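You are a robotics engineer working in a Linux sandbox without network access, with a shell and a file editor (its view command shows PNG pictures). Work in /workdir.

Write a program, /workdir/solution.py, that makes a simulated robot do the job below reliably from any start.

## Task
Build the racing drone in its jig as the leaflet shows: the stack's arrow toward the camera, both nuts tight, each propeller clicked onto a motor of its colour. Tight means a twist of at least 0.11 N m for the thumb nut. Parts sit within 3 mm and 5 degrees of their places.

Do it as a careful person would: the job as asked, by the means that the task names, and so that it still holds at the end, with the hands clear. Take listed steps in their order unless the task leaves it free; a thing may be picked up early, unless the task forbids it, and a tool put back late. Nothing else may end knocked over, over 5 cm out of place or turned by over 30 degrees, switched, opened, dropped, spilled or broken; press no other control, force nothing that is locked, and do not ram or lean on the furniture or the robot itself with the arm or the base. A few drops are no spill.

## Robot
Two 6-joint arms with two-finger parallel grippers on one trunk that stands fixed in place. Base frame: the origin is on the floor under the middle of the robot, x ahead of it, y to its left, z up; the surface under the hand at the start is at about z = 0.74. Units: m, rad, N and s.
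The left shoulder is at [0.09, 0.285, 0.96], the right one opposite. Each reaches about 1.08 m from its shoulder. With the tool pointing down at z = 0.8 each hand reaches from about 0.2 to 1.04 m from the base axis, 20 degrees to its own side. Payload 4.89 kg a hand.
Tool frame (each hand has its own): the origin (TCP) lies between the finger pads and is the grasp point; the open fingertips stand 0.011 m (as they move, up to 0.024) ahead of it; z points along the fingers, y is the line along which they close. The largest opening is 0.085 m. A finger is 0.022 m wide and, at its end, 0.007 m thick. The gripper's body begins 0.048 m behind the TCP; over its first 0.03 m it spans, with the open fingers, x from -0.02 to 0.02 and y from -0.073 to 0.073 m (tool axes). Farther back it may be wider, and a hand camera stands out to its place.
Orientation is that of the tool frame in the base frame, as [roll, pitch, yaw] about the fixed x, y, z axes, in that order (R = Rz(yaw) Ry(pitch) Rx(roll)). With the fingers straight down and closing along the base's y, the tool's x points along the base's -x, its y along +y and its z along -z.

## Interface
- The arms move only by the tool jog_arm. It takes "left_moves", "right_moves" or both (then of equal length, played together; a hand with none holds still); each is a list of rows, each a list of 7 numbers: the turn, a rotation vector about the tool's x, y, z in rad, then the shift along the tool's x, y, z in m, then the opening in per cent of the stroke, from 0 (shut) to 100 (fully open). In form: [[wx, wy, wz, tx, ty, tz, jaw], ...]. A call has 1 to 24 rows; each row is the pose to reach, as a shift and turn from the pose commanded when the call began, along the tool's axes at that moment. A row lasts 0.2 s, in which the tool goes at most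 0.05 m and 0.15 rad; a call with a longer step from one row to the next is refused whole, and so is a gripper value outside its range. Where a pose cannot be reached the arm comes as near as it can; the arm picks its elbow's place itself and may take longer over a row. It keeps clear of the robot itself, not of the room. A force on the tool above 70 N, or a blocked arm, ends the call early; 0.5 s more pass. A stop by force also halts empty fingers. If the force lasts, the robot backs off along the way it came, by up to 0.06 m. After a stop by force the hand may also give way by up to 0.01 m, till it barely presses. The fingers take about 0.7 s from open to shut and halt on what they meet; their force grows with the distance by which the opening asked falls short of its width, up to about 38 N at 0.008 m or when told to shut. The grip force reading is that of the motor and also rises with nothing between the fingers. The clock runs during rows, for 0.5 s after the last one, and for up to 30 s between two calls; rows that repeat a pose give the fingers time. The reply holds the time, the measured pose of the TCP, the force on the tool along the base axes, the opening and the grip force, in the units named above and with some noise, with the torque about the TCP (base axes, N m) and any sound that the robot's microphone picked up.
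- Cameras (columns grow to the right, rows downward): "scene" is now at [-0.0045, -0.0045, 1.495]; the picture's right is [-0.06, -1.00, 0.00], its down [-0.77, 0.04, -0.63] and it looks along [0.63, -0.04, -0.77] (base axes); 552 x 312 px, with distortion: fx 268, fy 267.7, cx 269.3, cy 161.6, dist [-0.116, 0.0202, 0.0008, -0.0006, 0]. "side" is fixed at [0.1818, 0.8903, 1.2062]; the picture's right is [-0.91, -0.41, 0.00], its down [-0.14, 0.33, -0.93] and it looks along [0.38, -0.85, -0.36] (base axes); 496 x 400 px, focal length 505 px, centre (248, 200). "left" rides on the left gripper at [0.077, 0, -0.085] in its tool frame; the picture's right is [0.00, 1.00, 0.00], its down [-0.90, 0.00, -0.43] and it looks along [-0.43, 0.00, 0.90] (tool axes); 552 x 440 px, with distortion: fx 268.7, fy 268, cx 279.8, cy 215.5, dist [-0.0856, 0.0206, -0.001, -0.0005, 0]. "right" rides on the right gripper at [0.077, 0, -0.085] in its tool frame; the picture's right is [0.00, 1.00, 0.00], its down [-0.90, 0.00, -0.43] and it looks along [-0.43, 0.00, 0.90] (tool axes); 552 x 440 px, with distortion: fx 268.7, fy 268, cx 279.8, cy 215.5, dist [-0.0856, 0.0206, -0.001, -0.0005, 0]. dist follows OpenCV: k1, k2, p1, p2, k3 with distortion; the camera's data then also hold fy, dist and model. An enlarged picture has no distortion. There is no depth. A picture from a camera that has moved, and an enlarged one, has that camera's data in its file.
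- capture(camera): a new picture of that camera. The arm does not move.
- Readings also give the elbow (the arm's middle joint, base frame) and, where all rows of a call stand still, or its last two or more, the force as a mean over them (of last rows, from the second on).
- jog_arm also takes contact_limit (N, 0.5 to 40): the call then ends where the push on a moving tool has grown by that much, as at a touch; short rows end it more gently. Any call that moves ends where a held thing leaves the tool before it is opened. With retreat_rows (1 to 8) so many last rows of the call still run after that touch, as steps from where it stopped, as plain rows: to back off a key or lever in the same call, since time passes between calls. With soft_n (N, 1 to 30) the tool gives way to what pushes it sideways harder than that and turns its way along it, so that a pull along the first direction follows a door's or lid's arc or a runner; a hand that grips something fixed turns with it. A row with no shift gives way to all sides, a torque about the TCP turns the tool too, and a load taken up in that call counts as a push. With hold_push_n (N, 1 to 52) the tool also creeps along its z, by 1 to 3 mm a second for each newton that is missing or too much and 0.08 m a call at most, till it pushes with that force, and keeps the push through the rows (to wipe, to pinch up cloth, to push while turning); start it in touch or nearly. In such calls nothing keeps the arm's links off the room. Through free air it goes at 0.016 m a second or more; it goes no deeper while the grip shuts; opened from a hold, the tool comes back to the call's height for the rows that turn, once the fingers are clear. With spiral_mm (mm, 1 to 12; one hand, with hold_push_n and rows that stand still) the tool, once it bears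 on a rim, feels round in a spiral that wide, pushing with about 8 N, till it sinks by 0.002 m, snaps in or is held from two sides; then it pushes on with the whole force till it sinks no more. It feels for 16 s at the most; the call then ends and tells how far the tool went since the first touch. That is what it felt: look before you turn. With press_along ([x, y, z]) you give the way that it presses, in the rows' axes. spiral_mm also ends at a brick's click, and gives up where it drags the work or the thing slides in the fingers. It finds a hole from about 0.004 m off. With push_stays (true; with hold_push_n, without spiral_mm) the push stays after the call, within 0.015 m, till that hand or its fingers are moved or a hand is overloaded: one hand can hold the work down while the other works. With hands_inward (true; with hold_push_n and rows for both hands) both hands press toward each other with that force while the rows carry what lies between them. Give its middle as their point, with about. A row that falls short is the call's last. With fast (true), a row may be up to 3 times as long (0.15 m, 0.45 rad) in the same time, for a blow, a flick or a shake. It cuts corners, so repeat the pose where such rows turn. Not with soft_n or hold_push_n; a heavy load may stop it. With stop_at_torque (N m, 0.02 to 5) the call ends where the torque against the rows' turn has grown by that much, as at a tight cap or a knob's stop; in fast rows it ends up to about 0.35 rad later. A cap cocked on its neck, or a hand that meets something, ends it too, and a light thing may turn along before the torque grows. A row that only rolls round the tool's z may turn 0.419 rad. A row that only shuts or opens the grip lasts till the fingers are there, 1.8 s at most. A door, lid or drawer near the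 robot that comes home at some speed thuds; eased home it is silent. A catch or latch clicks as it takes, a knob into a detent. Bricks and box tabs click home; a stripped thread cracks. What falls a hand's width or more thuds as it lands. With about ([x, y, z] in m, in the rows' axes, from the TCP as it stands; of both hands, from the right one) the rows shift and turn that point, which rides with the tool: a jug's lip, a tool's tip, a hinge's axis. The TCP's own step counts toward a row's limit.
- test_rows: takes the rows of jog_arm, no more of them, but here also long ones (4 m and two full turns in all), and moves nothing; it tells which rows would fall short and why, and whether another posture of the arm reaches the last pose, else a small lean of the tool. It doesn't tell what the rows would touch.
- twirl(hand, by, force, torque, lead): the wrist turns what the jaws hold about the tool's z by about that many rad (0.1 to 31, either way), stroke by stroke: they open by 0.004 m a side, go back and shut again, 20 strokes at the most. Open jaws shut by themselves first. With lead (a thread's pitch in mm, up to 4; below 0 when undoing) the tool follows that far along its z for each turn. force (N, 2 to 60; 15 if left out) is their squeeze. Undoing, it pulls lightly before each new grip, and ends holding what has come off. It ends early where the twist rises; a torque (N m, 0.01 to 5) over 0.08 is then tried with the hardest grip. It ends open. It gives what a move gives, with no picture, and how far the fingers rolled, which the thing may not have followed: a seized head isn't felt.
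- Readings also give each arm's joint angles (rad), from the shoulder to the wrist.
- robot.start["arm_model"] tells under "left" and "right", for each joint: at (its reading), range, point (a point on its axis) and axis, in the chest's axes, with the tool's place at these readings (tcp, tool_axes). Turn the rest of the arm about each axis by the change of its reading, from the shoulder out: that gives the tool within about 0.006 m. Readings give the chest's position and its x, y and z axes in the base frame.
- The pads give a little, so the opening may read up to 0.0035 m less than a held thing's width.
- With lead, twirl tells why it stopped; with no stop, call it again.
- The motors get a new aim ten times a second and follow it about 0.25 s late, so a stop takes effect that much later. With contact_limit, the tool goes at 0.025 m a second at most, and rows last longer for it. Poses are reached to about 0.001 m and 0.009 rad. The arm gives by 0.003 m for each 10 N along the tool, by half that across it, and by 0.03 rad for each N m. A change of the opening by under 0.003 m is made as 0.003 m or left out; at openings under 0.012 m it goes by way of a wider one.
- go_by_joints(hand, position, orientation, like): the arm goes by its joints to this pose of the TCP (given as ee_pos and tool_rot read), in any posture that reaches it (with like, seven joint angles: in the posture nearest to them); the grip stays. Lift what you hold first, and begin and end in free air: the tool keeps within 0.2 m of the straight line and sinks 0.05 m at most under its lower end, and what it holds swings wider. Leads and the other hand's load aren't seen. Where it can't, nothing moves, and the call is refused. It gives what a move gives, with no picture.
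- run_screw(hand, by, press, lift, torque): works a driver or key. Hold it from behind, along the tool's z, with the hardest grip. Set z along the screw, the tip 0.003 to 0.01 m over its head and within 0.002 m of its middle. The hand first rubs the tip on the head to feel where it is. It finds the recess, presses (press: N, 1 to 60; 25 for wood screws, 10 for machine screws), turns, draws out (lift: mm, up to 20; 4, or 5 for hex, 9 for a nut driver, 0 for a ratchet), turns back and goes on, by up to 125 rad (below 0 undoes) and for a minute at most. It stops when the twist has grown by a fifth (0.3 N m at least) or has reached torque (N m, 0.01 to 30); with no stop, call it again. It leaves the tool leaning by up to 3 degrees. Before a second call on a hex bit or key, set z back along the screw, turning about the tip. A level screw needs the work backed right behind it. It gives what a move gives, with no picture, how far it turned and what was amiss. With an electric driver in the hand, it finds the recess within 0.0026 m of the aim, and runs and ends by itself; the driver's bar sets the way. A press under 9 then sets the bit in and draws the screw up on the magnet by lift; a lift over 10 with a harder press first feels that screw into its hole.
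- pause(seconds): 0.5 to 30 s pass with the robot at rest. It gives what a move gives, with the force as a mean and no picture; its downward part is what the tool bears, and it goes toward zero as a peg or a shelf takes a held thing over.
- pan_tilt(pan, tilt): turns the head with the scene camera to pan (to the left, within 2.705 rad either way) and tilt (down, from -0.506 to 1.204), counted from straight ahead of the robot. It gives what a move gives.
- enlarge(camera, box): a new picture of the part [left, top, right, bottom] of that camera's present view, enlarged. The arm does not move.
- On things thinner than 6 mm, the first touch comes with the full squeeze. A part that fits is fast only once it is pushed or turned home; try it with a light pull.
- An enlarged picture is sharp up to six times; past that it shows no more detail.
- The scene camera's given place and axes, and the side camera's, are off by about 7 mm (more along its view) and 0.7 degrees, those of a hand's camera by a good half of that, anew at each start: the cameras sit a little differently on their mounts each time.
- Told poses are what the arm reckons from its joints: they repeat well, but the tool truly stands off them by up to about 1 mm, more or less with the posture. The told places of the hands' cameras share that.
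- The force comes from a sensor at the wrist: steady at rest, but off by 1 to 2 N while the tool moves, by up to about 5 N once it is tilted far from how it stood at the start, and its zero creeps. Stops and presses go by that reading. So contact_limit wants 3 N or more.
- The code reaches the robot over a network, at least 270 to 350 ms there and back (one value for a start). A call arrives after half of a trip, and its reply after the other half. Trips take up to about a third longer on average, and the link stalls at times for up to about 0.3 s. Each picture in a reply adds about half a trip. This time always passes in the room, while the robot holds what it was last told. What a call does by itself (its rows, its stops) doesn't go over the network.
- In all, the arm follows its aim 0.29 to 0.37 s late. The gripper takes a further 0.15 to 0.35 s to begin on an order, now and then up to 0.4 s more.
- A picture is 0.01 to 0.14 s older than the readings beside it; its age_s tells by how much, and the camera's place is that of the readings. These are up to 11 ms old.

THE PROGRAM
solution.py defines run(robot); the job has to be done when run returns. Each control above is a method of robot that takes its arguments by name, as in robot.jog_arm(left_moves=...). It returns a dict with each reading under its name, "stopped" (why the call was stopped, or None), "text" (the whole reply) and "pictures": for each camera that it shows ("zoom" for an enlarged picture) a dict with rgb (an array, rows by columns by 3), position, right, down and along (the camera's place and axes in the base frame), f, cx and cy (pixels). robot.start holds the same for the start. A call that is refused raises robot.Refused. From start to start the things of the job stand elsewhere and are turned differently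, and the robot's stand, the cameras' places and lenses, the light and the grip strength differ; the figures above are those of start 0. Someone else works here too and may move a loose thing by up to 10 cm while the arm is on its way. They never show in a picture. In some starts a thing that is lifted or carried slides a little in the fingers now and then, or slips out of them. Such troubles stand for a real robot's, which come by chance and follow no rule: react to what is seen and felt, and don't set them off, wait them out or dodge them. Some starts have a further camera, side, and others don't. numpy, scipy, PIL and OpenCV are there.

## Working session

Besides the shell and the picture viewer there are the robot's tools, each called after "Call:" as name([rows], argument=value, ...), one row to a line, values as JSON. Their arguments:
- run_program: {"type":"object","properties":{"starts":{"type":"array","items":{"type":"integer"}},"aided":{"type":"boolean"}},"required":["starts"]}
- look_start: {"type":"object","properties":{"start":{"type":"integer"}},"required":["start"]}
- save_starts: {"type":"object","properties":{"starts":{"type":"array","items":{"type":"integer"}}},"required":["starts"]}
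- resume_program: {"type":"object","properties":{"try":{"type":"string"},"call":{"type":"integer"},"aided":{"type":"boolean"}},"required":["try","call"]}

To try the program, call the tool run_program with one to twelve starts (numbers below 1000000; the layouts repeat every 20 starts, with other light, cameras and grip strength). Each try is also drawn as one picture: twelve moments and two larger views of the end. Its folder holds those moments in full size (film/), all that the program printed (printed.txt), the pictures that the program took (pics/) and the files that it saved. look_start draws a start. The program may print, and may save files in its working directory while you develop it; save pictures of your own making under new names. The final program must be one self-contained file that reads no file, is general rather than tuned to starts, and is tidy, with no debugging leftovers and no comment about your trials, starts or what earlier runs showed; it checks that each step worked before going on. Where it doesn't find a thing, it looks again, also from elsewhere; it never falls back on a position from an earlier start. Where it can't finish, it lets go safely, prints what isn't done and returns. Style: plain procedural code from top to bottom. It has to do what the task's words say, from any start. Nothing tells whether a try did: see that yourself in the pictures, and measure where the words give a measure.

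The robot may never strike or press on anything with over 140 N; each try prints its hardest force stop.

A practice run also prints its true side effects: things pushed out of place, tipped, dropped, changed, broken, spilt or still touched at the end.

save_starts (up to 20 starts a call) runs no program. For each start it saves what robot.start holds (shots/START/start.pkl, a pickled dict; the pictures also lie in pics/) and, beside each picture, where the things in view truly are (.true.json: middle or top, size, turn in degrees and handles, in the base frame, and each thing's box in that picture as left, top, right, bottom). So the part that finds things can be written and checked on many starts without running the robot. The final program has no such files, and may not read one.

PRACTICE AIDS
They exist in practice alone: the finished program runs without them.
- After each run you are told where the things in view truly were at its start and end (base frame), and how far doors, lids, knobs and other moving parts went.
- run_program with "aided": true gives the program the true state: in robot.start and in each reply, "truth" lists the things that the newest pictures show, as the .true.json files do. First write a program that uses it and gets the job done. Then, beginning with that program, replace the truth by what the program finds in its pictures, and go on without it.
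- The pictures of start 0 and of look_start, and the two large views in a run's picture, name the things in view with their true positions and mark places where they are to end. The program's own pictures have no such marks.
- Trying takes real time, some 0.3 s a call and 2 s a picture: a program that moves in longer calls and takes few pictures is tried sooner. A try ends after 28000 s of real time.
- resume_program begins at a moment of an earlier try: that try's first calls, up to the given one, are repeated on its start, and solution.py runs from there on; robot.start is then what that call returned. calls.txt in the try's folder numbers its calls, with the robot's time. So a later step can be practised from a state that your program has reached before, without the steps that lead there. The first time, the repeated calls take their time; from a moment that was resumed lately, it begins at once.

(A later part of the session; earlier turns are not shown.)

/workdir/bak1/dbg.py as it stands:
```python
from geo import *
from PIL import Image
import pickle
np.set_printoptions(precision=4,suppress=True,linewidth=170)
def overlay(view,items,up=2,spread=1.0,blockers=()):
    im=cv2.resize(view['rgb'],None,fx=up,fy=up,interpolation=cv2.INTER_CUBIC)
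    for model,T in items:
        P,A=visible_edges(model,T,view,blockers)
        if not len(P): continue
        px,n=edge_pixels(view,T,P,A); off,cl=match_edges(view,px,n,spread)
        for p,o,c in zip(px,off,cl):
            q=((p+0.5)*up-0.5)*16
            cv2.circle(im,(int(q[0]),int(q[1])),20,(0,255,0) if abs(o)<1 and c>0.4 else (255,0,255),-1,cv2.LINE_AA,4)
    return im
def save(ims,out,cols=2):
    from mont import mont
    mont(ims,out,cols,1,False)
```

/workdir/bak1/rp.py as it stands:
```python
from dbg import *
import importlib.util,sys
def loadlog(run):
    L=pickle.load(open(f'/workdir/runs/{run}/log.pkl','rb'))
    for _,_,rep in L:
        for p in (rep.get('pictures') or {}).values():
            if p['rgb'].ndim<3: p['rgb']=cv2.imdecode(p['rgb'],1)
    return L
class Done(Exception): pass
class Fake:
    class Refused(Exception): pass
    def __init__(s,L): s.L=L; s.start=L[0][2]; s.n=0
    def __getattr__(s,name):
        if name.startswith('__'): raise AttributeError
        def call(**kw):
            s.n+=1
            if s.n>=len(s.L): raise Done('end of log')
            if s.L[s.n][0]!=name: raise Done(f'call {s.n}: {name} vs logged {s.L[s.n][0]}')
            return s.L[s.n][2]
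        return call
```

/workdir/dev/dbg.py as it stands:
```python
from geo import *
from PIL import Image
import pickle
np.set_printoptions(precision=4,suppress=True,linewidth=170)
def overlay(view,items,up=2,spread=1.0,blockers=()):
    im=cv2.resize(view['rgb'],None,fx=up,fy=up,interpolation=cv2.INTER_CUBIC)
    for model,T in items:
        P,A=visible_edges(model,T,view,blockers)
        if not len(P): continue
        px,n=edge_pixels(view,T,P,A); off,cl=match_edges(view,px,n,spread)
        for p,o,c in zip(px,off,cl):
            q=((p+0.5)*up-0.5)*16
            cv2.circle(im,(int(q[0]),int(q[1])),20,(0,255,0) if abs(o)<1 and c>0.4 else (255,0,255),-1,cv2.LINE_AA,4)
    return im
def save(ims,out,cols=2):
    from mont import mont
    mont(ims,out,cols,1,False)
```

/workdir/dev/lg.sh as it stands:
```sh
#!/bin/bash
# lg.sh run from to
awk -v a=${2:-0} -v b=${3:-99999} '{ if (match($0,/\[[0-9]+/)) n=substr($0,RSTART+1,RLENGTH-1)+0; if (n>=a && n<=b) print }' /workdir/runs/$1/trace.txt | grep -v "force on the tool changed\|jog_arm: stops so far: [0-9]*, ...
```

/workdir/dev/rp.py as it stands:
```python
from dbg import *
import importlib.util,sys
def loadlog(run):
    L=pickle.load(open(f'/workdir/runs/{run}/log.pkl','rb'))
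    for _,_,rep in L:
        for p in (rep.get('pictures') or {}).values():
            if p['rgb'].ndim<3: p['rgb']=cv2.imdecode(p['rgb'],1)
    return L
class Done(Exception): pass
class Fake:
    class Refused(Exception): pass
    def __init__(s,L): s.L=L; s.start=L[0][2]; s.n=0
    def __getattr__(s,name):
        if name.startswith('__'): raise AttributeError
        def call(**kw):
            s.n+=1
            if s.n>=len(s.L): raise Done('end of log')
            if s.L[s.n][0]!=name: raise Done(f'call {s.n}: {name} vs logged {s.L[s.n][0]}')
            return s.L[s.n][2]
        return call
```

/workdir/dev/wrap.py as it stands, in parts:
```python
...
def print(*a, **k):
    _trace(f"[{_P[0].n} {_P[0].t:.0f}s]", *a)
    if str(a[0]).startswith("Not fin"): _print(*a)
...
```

View /tmp/m1.png

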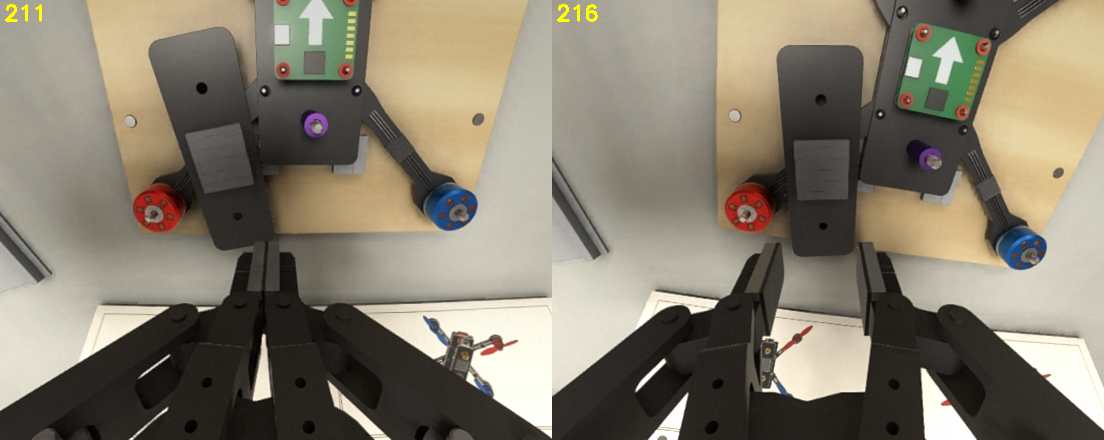

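```bash
cd /workdir/dev; python3 - <<'E'
from rp import *
L=loadlog('013_start1')
for n in (289,290,292,306,307,308,309,311):
    name,kw,rep=L[n]
    print(n,name,list(kw)[0],len(list(kw.values())[0]),rep.get('stopped'),'|',[l[:230] for l in rep['text'].split('\n') if not l.startswith(('left_','right_','chest','head','t:'))], rep.get('left_ee_pos'),rep.get('right_ee_pos'),rep.get('right_joint angles'),rep.get('left_joint angles'))
E
for s in 1 2 3 4 5 7 8 12 13 15; do echo "== $s"; grep -h "SLIP\|GONE\|missed\|touched\|wiggled\|aside\|NO WAY\|passed its" ../runs/013_start$s/trace.txt | cut -c1-75 | head -12 | tr '\n' ';' | sed 's/  */ /g'; echo; done
```

```text
289 test_rows right_moves 8 None | ['right hand would fall short: row 7 (row 7: the arm would meet the other arm; short by 0.021 m and 0.0 rad; another posture of the arm reaches the last pose)'] None None None None
290 jog_arm right_moves 24 None | ['right hand out of reach, approached as far as the arm can: row 24 (row 24: the arm would meet the other arm; short by 0.007 m and 0.0 rad)', "right joints allow a turn about the tool's z of: [0.0, -3.665]"] [0.4488, 0.5985, 1.0034] [0.3208, 0.3044, 0.8359] [1.051, 0.808, 0.0, 1.229, 2.039, 1.573, 0.691] [-0.747, -0.145, 0.0, 2.068, 1.923, 1.576, -0.745]
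292 jog_arm right_moves 24 None | ["right joints allow a turn about the tool's z of: [3.665, -2.269]"] [0.4489, 0.5983, 1.0034] [0.4557, -0.5997, 1.0035] [-0.738, -0.124, 0.0, 2.047, 1.916, 1.573, -0.745] [-0.747, -0.145, 0.0, 2.068, 1.923, 1.574, -0.745]
306 jog_arm right_moves 24 None | ['right hand out of reach, approached as far as the arm can: row 23 (row 23: the arm would meet the other arm; short by 0.025 m and 0.017 rad)', "right joints allow a turn about the tool's z of: [0.0, -3.665]"] [0.4487, 0.5986, 1.0034] [0.2979, 0.2791, 0.8302] [1.063, 0.749, 0.0, 1.354, 2.101, 1.58, 0.709] [-0.747, -0.145, 0.0, 2.068, 1.923, 1.574, -0.745]
307 jog_arm right_moves 3 None | ['right hand out of reach, approached as far as the arm can: row 1 (row 1: the arm would meet the other arm; short by 0.008 m and 0.0 rad)', "right joints allow a turn about the tool's z of: [0.0, -3.665]"] [0.4488, 0.5986, 1.0034] [0.2982, 0.2789, 0.8303] [1.063, 0.749, 0.0, 1.356, 2.101, 1.58, 0.709] [-0.747, -0.145, 0.0, 2.068, 1.923, 1.576, -0.745]
308 jog_arm right_moves 24 None | ['right hand out of reach, approached as far as the arm can: row 1 (row 1: the arm would meet the other arm; short by 0.006 m and 0.0 rad)', "right joints allow a turn about the tool's z of: [0.0, -3.665]"] [0.4488, 0.5986, 1.0034] [0.2982, 0.2789, 0.8302] [1.063, 0.749, 0.0, 1.356, 2.101, 1.58, 0.709] [-0.747, -0.145, 0.0, 2.068, 1.923, 1.576, -0.745]
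309 jog_arm left_moves 9 None | ['left hand out of reach, approached as far as the arm can: row 1 (row 1: the arm would meet the other arm; short by 0.04 m and 0.0 rad)', "left joints allow a turn about the tool's z of: [2.269, -3.665]"] [0.4475, 0.5953, 1.0012] [0.2982, 0.2788, 0.8302] [1.063, 0.747, 0.0, 1.356, 2.103, 1.58, 0.709] [-0.742, -0.15, 0.0, 2.077, 1.929, 1.576, -0.74]
311 jog_arm left_moves 7 None | ['left hand out of reach, approached as far as the arm can: row 1 (row 1: the arm would meet the other arm; short by 0.046 m and 0.052 rad)', "left joints allow a turn about the tool's z of: [2.269, -3.665]"] [0.4475, 0.5953, 1.0012] [0.2982, 0.2788, 0.8302] [1.063, 0.747, 0.0, 1.356, 2.103, 1.58, 0.709] [-0.742, -0.15, 0.0, 2.077, 1.929, 1.576, -0.74]
== 1
[59 138s] aside mid plate [ 0.004 -0.001 1.634 0.438 -0.365 0.756];[108 229s] wiggled [0.5388 0.0754 0.7811] [-1.4 -0.6 3.4];
== 2
[61 138s] aside mid plate [ 0.004 0.002 -0.512 0.652 -0.556 0.773];[107 226s] wiggled [ 0.6373 -0.076 0.7824] [ 1. 1.4 -0.1];[227 461s] wiggled [ 0.5148 -0.1358 0.8005] [-0.3 0.4 2.5];[230 466s] wiggled [ 0.5148 -0.1359 0.8004] [-0.1 -0.6 2.5];
== 3
[73 156s] wiggled [ 0.6381 -0.1437 0.7873] [-1.2 -1.8 1.2];[99 201s] wiggled [ 0.6386 -0.0243 0.7809] [-4.8 -1.5 4.5];[166 340s] touched 2.6 [0.1 0.3 0.9];
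== 4
[102 207s] SLIPPED red arm [0.4752 0.1275 0.8029] 0.0;[126 272s] wiggled [0.4673 0.0242 0.7866] [ 0.5 1.4 -0.4];[156 334s] wiggled [ 0.5278 -0.0356 0.8047] [-0.2 -0.1 3.3];[159 340s] wiggled [ 0.5279 -0.0358 0.7983] [-0.7 1.5 -0.1];[238 474s] wiggled [ 0.5278 -0.0351 0.8094] [-1.3 1. 2.7];[282 710s] missed 0.0;[335 961s] wiggled [0.618 0.0559 0.8072] [-0.8 -0.6 2.3];[363 1008s] wiggled [0.4364 0.053 0.8086] [-1.8 1.7 1.4];
== 5
[41 117s] SLIPPED blue arm [0.4398 0.1339 0.8075] 0.0;[86 195s] aside red arm [-0. -0. -1.098 0.532 0.299 0.765];[117 259s] wiggled [ 0.5371 -0.1462 0.7859] [-3. 2. 1.];[165 359s] SLIPPED red arm [0.3948 0.1435 0.8026] 0.0;[189 426s] wiggled [ 0.4178 -0.0273 0.7864] [-1.3 1.7 1.2];[218 488s] wiggled [ 0.4777 -0.0867 0.8058] [-0.1 0. 0.6];[221 494s] wiggled [ 0.4778 -0.0868 0.8038] [-0.9 0.4 -0.5];
== 7
[95 189s] wiggled [0.5376 0.024 0.7856] [0. 0.9 0.4];[139 263s] touched 1.6 [-0.1 -0.6 0.1];[152 289s] wiggled [ 0.4789 -0.0348 0.7988] [ 0.3 -0.4 0.1];[155 298s] wiggled [ 0.4785 -0.0357 0.7808] [ 0.6 -0.5 3.9];[158 303s] wiggled [ 0.4793 -0.0357 0.7809] [-0.8 -0.7 3.9];[177 334s] SLIPPED stack [0.5544 0.0516 0.8213] 0.0;
== 8
[59 146s] aside mid plate [-0.002 -0.002 -0.133 0.431 0.274 0.773];[129 272s] wiggled [ 0.4685 -0.0253 0.7824] [-3.4 1.3 0.4];[162 350s] wiggled [ 0.5681 -0.0856 0.8142] [0.3 0.1 0. ];[247 518s] wiggled [ 0.527 -0.0855 0.809 ] [-1. 0.6 3.3];
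== 12
[205 416s] SLIPPED top plate [ 0.5378 -0.1353 0.8355] 0.0152;[219 441s] touched 5.8 [ 0.7 -0.4 2. ];[232 465s] touched 5.6 [-0.4 -0.4 2.4];[247 490s] touched 6.6 [-0.1 -0.5 1.8];[262 516s] touched 6.4 [ 0.1 -0.1 2. ];[279 543s] touched 17.0 [ 0.2 -1.2 -0.7];[304 596s] touched 6.1 [-0.9 -0.4 1.8];[325 639s] touched 5.1 [-0.3 -0.9 1.3];[347 686s] touched 5.0 [-0.2 -0.3 2.4];[409 819s] touched 6.9 [0. 0.8 2.6];[433 866s] touched 7.4 [-0.4 0.5 2.2];
== 13
[37 106s] aside mid plate [-0.005 -0.002 1.304 0.427 -0.346 0.774];[86 197s] wiggled [ 0.4862 -0.194 0.7859] [ 0.4 -0.2 0.1];[171 349s] wiggled [ 0.466 -0.1359 0.8159] [-0.6 -0.3 -0.2];[335 749s] aside nut [-0.144 0.235 1.093 0.37 -0.329 0.768];[438 1092s] wiggled [ 0.5083 -0.2169 0.8128] [ 0.5 -1.3 -0.4];[441 1098s] wiggled [ 0.5084 -0.2168 0.8101] [ 1.7 -1.7 2.4];
== 15
[35 88s] aside red propeller [-0.001 0.001 1.03 0.386 -0.285 0.763];[128 249s] wiggled [0.4672 0.075 0.7821] [-0.7 -0.9 0.6];[232 436s] wiggled [0.5278 0.0143 0.8091] [-0.3 -1.1 3.1];[336 932s] wiggled [0.4356 0.1047 0.807 ] [-0.8 0.5 3.2];[369 986s] wiggled [ 0.6182 -0.0753 0.8082] [-0.6 -0.2 1.8];
```

```bash
cd /workdir/dev; n=$(grep "done: nut" ../runs/013_start5/trace.txt | tail -1 | sed 's/\[\([0-9]*\).*/\1/'); ./lg.sh 013_start5 $n 999 170 | head -90;  ./lg.sh 013_start4 270 300 170 | head -30
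```

```text
[355 1040s] anchor top plate 0.98 [ 0.7 -0.3 5.4 0.2 0.6 -0. ]
[355 1040s] anchor bottom plate 0.0 [ 0. 0. 5.4 -0.2 -0.6 0. ]
[355 1040s] seated? nut 0.86 [[0.5, -0.0, 0.2]] [ 0.004 -0.022 0.025]
[355 1040s] done: nut
[359 1051s] track blue propeller 0.95 0.9 [-0. 0.0001 1.7642 0.4319 -0.3901 0.756 ]
[360 1051s] take blue propeller right cost 0.2 gap 0.005 [ 0. -0. 3.142 0. -0. 0.026] [ 0.4319 -0.3901 0.7818]
[364 1057s] in hand [0.72, 0.74, 0.77] 0.72 [-0.3 1.8 0.7 -0.9 -0.3 0. ] open 0.0148
[367 1065s] in hand [0.5, 0.52, 0.54] 0.5 [-0.1 -1.3 0. -0. 0.1 0.2] open 0.0148
[368 1065s] anchor blue arm 0.73 [ 0.7 -0.5 -17.5 0.3 1.6 0. ]
[371 1069s] in hand [0.55, 0.55, 0.57] 0.55 [-0.4 -0.6 -2.7 -0. 0.1 -0. ] open 0.0148
[371 1069s] miss [[1.09, 0.48, 1.33]] tilt 0.003
[372 1071s] RESYNC [-4.6 -6.3 4.4 -1.4 -0. -1.8] [-0.3 0. 0.2]
[372 1071s] miss [[0.02, 0.62, 0.43]] tilt 0.005
[373 1072s] miss [[0.1, -0.75, 0.42]] tilt 0.006
[374 1074s] miss [[-0.2, -0.4, -0.87]] tilt 0.004
[375 1076s] lowered to 1.0 [0.1 0.7 3.3] open 0.0148
[381] jog_arm: heard: snap
[381 1087s] pressed 20 -1.5 [-4.8 -3.3 21.1] True
[382 1089s] done: blue propeller
[384 1094s] RESYNC [-1.6 -2. 1.6 -0.7 -0.5 -2.2] [-0.4 0. 0.2]
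[385 1094s] track red propeller 0.91 0.84 [-0.0001 -0.0001 -1.2891 0.3894 -0.4013 0.756 ]
[386 1094s] take red propeller right cost 0.5 gap 0.005 [ 0. -0. 0. -0. 0. 0.026] [ 0.3894 -0.4013 0.7818]
[390 1100s] in hand [0.66, 0.72, 0.68] 0.66 [-0. -1.5 -0.6 0.2 0.1 0. ] open 0.0148
[393 1107s] in hand [0.64, 0.63, 0.69] 0.64 [-0.3 -2.2 0.7 -0. -0. 0.1] open 0.0148
[394 1107s] anchor red arm 0.96 [-0.3 0.2 -4. 0.3 -0.1 0. ]
[397 1112s] in hand [0.71, 0.7, 0.73] 0.71 [ 0. -2. -4.2 -0. 0.2 0.1] open 0.0148
[397 1112s] miss [[-0.14, 0.46, -0.79]] tilt 0.006
[398 1114s] miss [[-0.36, 0.39, -0.9]] tilt 0.004
[399 1115s] miss [[-0.36, -0.4, -0.1]] tilt 0.004
[400 1118s] lowered to 1.4 [0. 0.3 0.6] open 0.0148
[406] jog_arm: heard: snap
[406 1129s] pressed 20 -2.0 [-4.1 -3.9 21. ] True
[407 1130s] done: red propeller
[409 1135s] RESYNC [ 3.6 -2. -0.8 0.5 0.3 -2.9] [-0.6 0.1 0.2]
[410 1135s] track red propeller 0.91 0.84 [-0. -0. 1.8865 0.3467 -0.4121 0.756 ]
[411 1135s] take red propeller right cost 1.2 gap 0.005 [ 0. -0. 3.142 0. -0. 0.026] [ 0.3467 -0.4121 0.7818]
[415 1141s] in hand [0.69, 0.69, 0.71] 0.69 [-0.3 0.3 -1.8 -0.4 -0.2 0. ] open 0.0148
[418 1147s] in hand [0.66, 0.66, 0.74] 0.66 [-0.5 1.4 -3.8 0. -0. 0.1] open 0.0148
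[419 1147s] anchor red arm 0.95 [ 0.4 0. 10.9 -0.9 0.5 -0. ]
[422 1152s] in hand [0.72, 0.72, 0.76] 0.72 [-0.2 2.1 -0.7 -0. -0. 0.1] open 0.0148
[422 1152s] miss [[0.61, -0.2, 0.77]] tilt 0.003
[423 1154s] miss [[-0.49, 0.1, -0.13]] tilt 0.003
[424 1157s] lowered to 1.4 [-0.1 0. 0.9] open 0.0148
[430] jog_arm: heard: snap
[430 1168s] pressed 20 -2.0 [-4.9 -1.5 20.4] True
[431 1169s] done: red propeller
[434 1173s] track blue propeller 0.94 0.89 [-0. 0. 1.817 0.4749 -0.3792 0.756 ]
[435 1173s] take blue propeller right cost 0.3 gap 0.005 [ 0. -0. 3.142 0. -0. 0.026] [ 0.4749 -0.3792 0.7818]
[439 1180s] in hand [0.65, 0.66, 0.69] 0.65 [ 0.1 0.4 -1.9 0.1 -0.1 0. ] open 0.0148
[442 1187s] in hand [0.62, 0.64, 0.64] 0.62 [ 0.1 -0.6 1.2 -0. -0. 0.1] open 0.0148
[443 1187s] anchor blue arm 0.95 [ 0.2 -1.4 7.9 -2.1 0.1 0. ]
[446 1192s] in hand [0.68, 0.71, 0.74] 0.68 [ 0.2 0.5 -0.1 0. 0. -0. ] open 0.0148
[446 1192s] miss [[-0.02, -0.06, 1.29]] tilt 0.004
[447 1196s] lowered to 1.2 [-0.4 -0.2 0.1] open 0.0148
[453 1206s] pressed 20 -0.6 [-3.8 -2.2 18.5] False
[454] jog_arm: heard: snap
[454 1208s] pressed 30 -1.7 [-6.2 -3. 29.6] True
[455 1210s] RESYNC [ 0.6 -0. -0.2 0.5 -0.1 -2.8] [-0.2 0.3 0.2]
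[455 1210s] done: blue propeller
[274 690s] anchor top plate 0.96 [ 0.3 -0.4 5.6 -0.4 0.2 0. ]
[274 690s] anchor bottom plate 0.96 [ 0. -0. 4.6 -0.2 0.8 -0. ]
[274 690s] seated? nut 0.77 [[0.0, 0.1, 0.2]] [-0.003 -0.023 0.025]
[274 690s] done: nut
[277 702s] RESYNC [-12.6 2. 0.6 2.5 -2.4 1.5] [ 1.3 1.2 -0.7]
[278 702s] track nut 0.89 0.93 [ 0.0001 -0.0001 2.9322 0.335 -0.0278 0.74 ]
[279 702s] take nut left cost 0.6 gap 0.005 [-0. -0. -0. -0. 0. 0.029] [ 0.335 -0.0278 0.7692]
[282 710s] missed 0.0
[289 718s] locate nut [0.84, 0.84, 0.85, 0.85] [-0.004 0.0325 0.6304 0.3473 -0.1182 0.7396]
[290 732s] RESYNC [13.6 2. 3.6 -2.3 1.2 6. ] [ 1.3 0.5 -1.5]
[293 736s] track nut 0.98 0.97 [-0. 0. 0.6304 0.3485 -0.1173 0.74 ]
[294 736s] take nut right cost 0.1 gap 0.005 [ 0. -0. 0. -0. -0. 0.029] [ 0.3485 -0.1173 0.7692]
[298 744s] in hand [0.9, 0.84, 0.93] 0.9 [-0.1 -0.2 -0. -0.6 -0.1 0. ] open 0.0171
```

View /workdir/runs/013_start5/film.png

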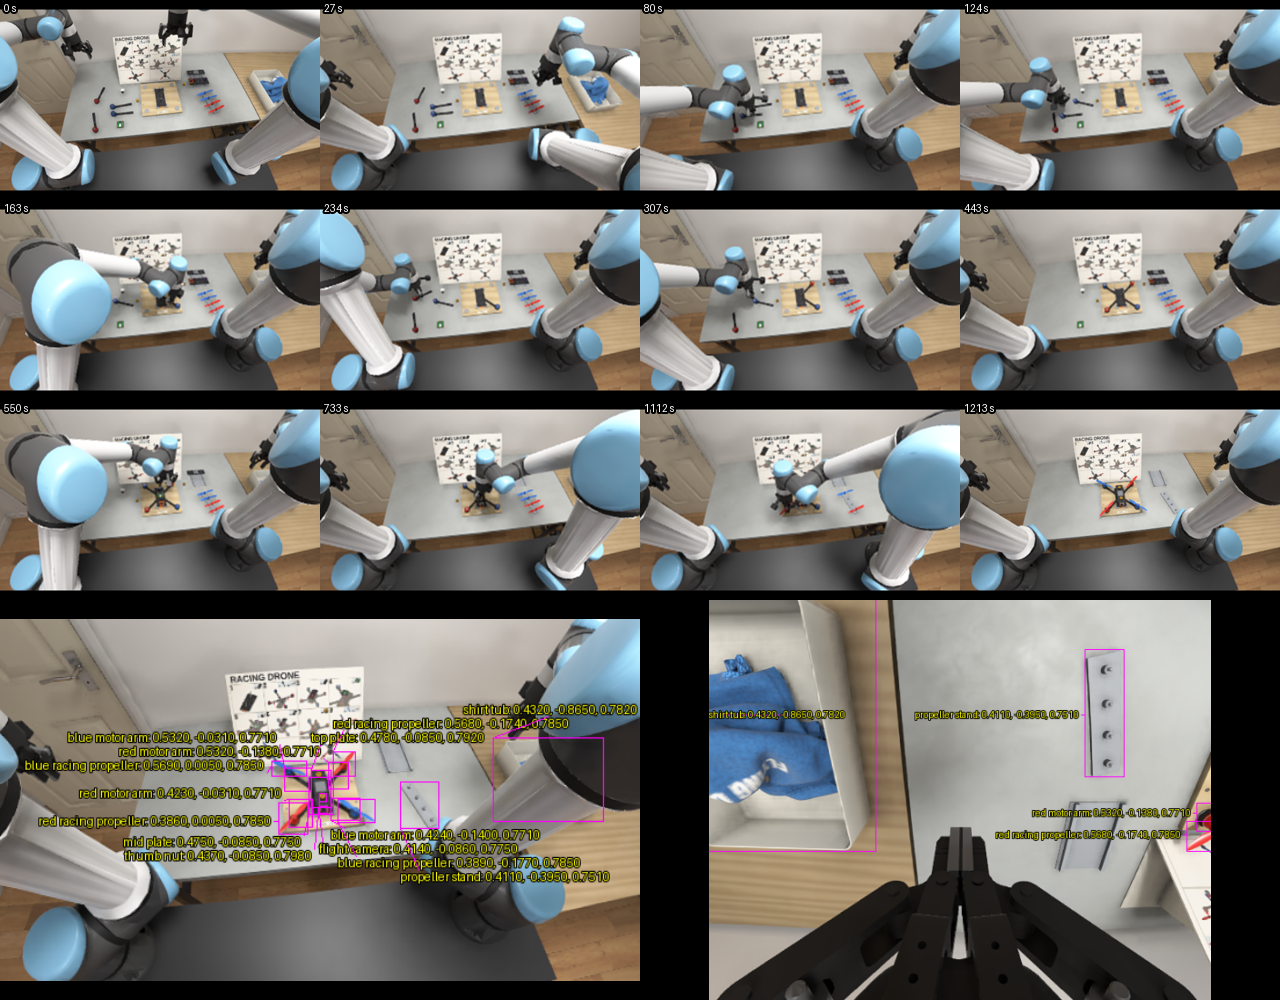

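```bash
cd /workdir/dev; ls ../runs/013_start3; for s in 2 3 4 5 7 8 13 15; do echo "== $s"; grep -h "seated? .* arm" ../runs/013_start$s/trace.txt | sed 's/.*seated? //; s/\[\[.*\]\]//; s/  */ /g' | awk '{printf "%s %s; ", $1, $NF}'; grep -h "anchor .* arm" ../runs/013_start$s/trace.txt | sed 's/.*anchor //; s/\[ */[/; s/  */ /g' | awk '{printf "%s %s; ", $1, $6}'; echo; done; ./lg.sh 013_start3 20 100 150 | grep -v "seen\|track"| head -60
```

```text
calls.txt
film
film.png
log.pkl
pics
printed.txt
solution.py
trace.txt
== 2
blue 0.002]; red 0.003]; blue -0.004]; red 0.004]; blue 12.1; red 19.9; red -8.1; blue -12.1; 
== 3
blue -0.005]; red 0.004]; blue -0.007]; red -0.002]; blue -0.8; red 13.1; red 3.5; blue -6.3; 
== 4
blue -0.008]; red -0.002]; blue -0.001]; red ]; blue 2.7; red 27.1; red 8.9; blue 5.4; 
== 5
blue -0.002]; red -0.005]; blue -0.004]; red 0.001]; blue -17.5; red -4.; red 10.9; blue 7.9; 
== 7
blue -0.003]; red 0.003]; blue -0.002]; red 0.004]; blue -0.2; red 7.3; red 15.3; blue 8.; 
== 8
blue -0.005]; red -0.003]; blue -0.003]; red ]; blue 2.5; red 20.5; red 26.4; blue -5.; 
== 13
blue 0.001]; red 0.001]; blue -0.007]; red -0.006]; blue 9.3; red 17.7; red -14.5; blue -30.6; 
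== 15
blue ]; red -0.001]; blue 0.006]; red 0.006]; blue 14.9; red 21.3; red 18.; blue 17.4; 
[20 50s] jig left 0.86 0.9 [ 0.001 -0.0018 -0.0084 0.5778 -0.0866 0.7552]
[20 50s] fix [ -3.23 5.55 -10.37 2.21 -3.09 0.61 577.62 -83.98 3.15] rms 0.48
[28 79s] take blue arm left cost 0.5 gap 0.005 [ 0. -0. 0. 0.085 0. 0.025] [0.5149 0.1186 0.7653]
[32 87s] in hand [0.8, 0.82, 0.83] 0.8 [ 2.7 -3.6 4.7 -0.2 0.4 0. ] open 0.0121
[35 94s] in hand [0.73, 0.74, 0.79] 0.73 [-0.7 -1.3 -0.9 0. 0. -0.2] open 0.0121
[36 94s] anchor bottom plate 0.97 [ 0.9 -0.3 -0.1 -0.1 0.2 -0. ]
[39 100s] in hand [0.74, 0.74, 0.77] 0.74 [-0.8 -0. 1.8 0. -0.2 0. ] open 0.0121
[39 100s] miss [[0.41, -0.11, -0.41], [0.41, -0.11, -0.35]] tilt 0.003
[40 103s] miss [[0.41, -0.11, -0.41], [0.41, -0.11, -0.35]] tilt 0.003
[41 106s] lowered to 0.3 [1.2 0. 2.9] open 0.0121
[47 113s] anchor bottom plate 0.85 [-0.7 -1.7 1. 0. 0.3 -0. ]
[47 113s] seated? blue arm 0.8 [[-0.2, -0.0, -0.3], [-0.3, 0.0, -0.3]] [-0.004 -0.002 -0.005]
[47 113s] done: blue arm
[48 113s] SHORT left [0.6387 0.1687 0.7653] 11 row 9, 10, 11 (row 9: joint 6 at its end (1 is at the shoulder); short by 0.014 m and 2.042 rad; anothe
[49 113s] SHORT left [0.6403 0.1745 0.7653] 11 row 9, 10, 11 (row 9: joint 6 at its end (1 is at the shoulder); short by 0.014 m and 2.042 rad; anothe
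[50 113s] SHORT left [0.6416 0.1793 0.7653] 11 row 9, 10, 11 (row 9: joint 6 at its end (1 is at the shoulder); short by 0.014 m and 2.059 rad; anothe
[54 120s] SHORT left [0.6381 0.1689 0.7653] 9 row 8, 9 (row 8: joint 6 at its end (1 is at the shoulder); short by 0.002 m and 1.728 rad; another post
[55 120s] SHORT left [0.6397 0.1747 0.7653] 9 row 8, 9 (row 8: joint 6 at its end (1 is at the shoulder); short by 0.003 m and 1.728 rad; another post
[56 120s] SHORT left [0.641 0.1796 0.7653] 9 row 8, 9 (row 8: joint 6 at its end (1 is at the shoulder); short by 0.004 m and 1.728 rad; another postu
[57 120s] take red arm left cost 2.6 gap 0.005 [ 0. -0. 3.142 0.085 -0. 0.025] [0.6381 0.1689 0.7653]
[61 128s] in hand [0.82, 0.81, 0.82] 0.82 [-0.8 -2.4 3.5 -0.2 -1. 0. ] open 0.0121
[65 141s] in hand [0.81, 0.81, 0.83] 0.81 [-0.9 0.2 1.4 -0. -0.1 -0. ] open 0.0121
[66 141s] anchor bottom plate 0.96 [ 0.6 -0.4 -1.7 0.1 -0.3 -0. ]
[69 147s] in hand [0.75, 0.76, 0.74] 0.75 [-2.4 0.5 -1.7 0. 0.2 0.1] open 0.0121
[69 147s] miss [[0.22, -0.49, -0.31], [0.23, -0.47, -0.35]] tilt 0.004
[70 150s] miss [[0.32, 0.51, -0.41], [0.33, 0.53, -0.45]] tilt 0.004
[71 151s] miss [[0.25, -0.34, 0.04], [0.27, -0.32, 0.14]] tilt 0.006
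[72 153s] lowered to 10.7 [-0.5 0.4 0.3] open 0.0121
[73 156s] wiggled [ 0.6381 -0.1437 0.7873] [-1.2 -1.8 1.2]
[75 160s] lowered to -0.2 [-1. -0.6 2.1] open 0.0121
[81 168s] anchor bottom plate 0.73 [ 0.4 -0.7 -2.5 -0.2 -0.1 0. ]
[81 168s] seated? red arm 0.84 [[0.3, 0.1, -0.0], [0.4, 0.2, 0.1]] [ 0.001 -0.004 0.004]
[81 168s] done: red arm
[85 173s] take blue arm left cost 0.6 gap 0.005 [ 0. -0. 0. 0.085 0. 0.025] [0.3781 0.1624 0.7653]
[89 180s] in hand [0.78, 0.78, 0.8] 0.78 [-0.5 -3.1 4.3 -0.4 0.3 0. ] open 0.0121
[92 188s] in hand [0.82, 0.82, 0.81] 0.82 [ 0.9 0.3 -0. 0. 0.1 0. ] open 0.0121
[93 188s] anchor bottom plate 0.94 [-1. -0.4 3.2 0.3 -0.1 -0. ]
[96 193s] in hand [0.79, 0.79, 0.82] 0.79 [ 0.1 -1.2 -0.2 0. -0. -0.1] open 0.0121
[96 193s] miss [[0.23, 0.32, -0.05], [0.27, 0.29, -0.01]] tilt 0.003
[97 196s] miss [[0.23, 0.42, -0.05], [0.27, 0.39, -0.01]] tilt 0.003
[98 198s] lowered to 9.9 [-0.2 0.1 -0.2] open 0.0121
[99 201s] wiggled [ 0.6386 -0.0243 0.7809] [-4.8 -1.5 4.5]
```

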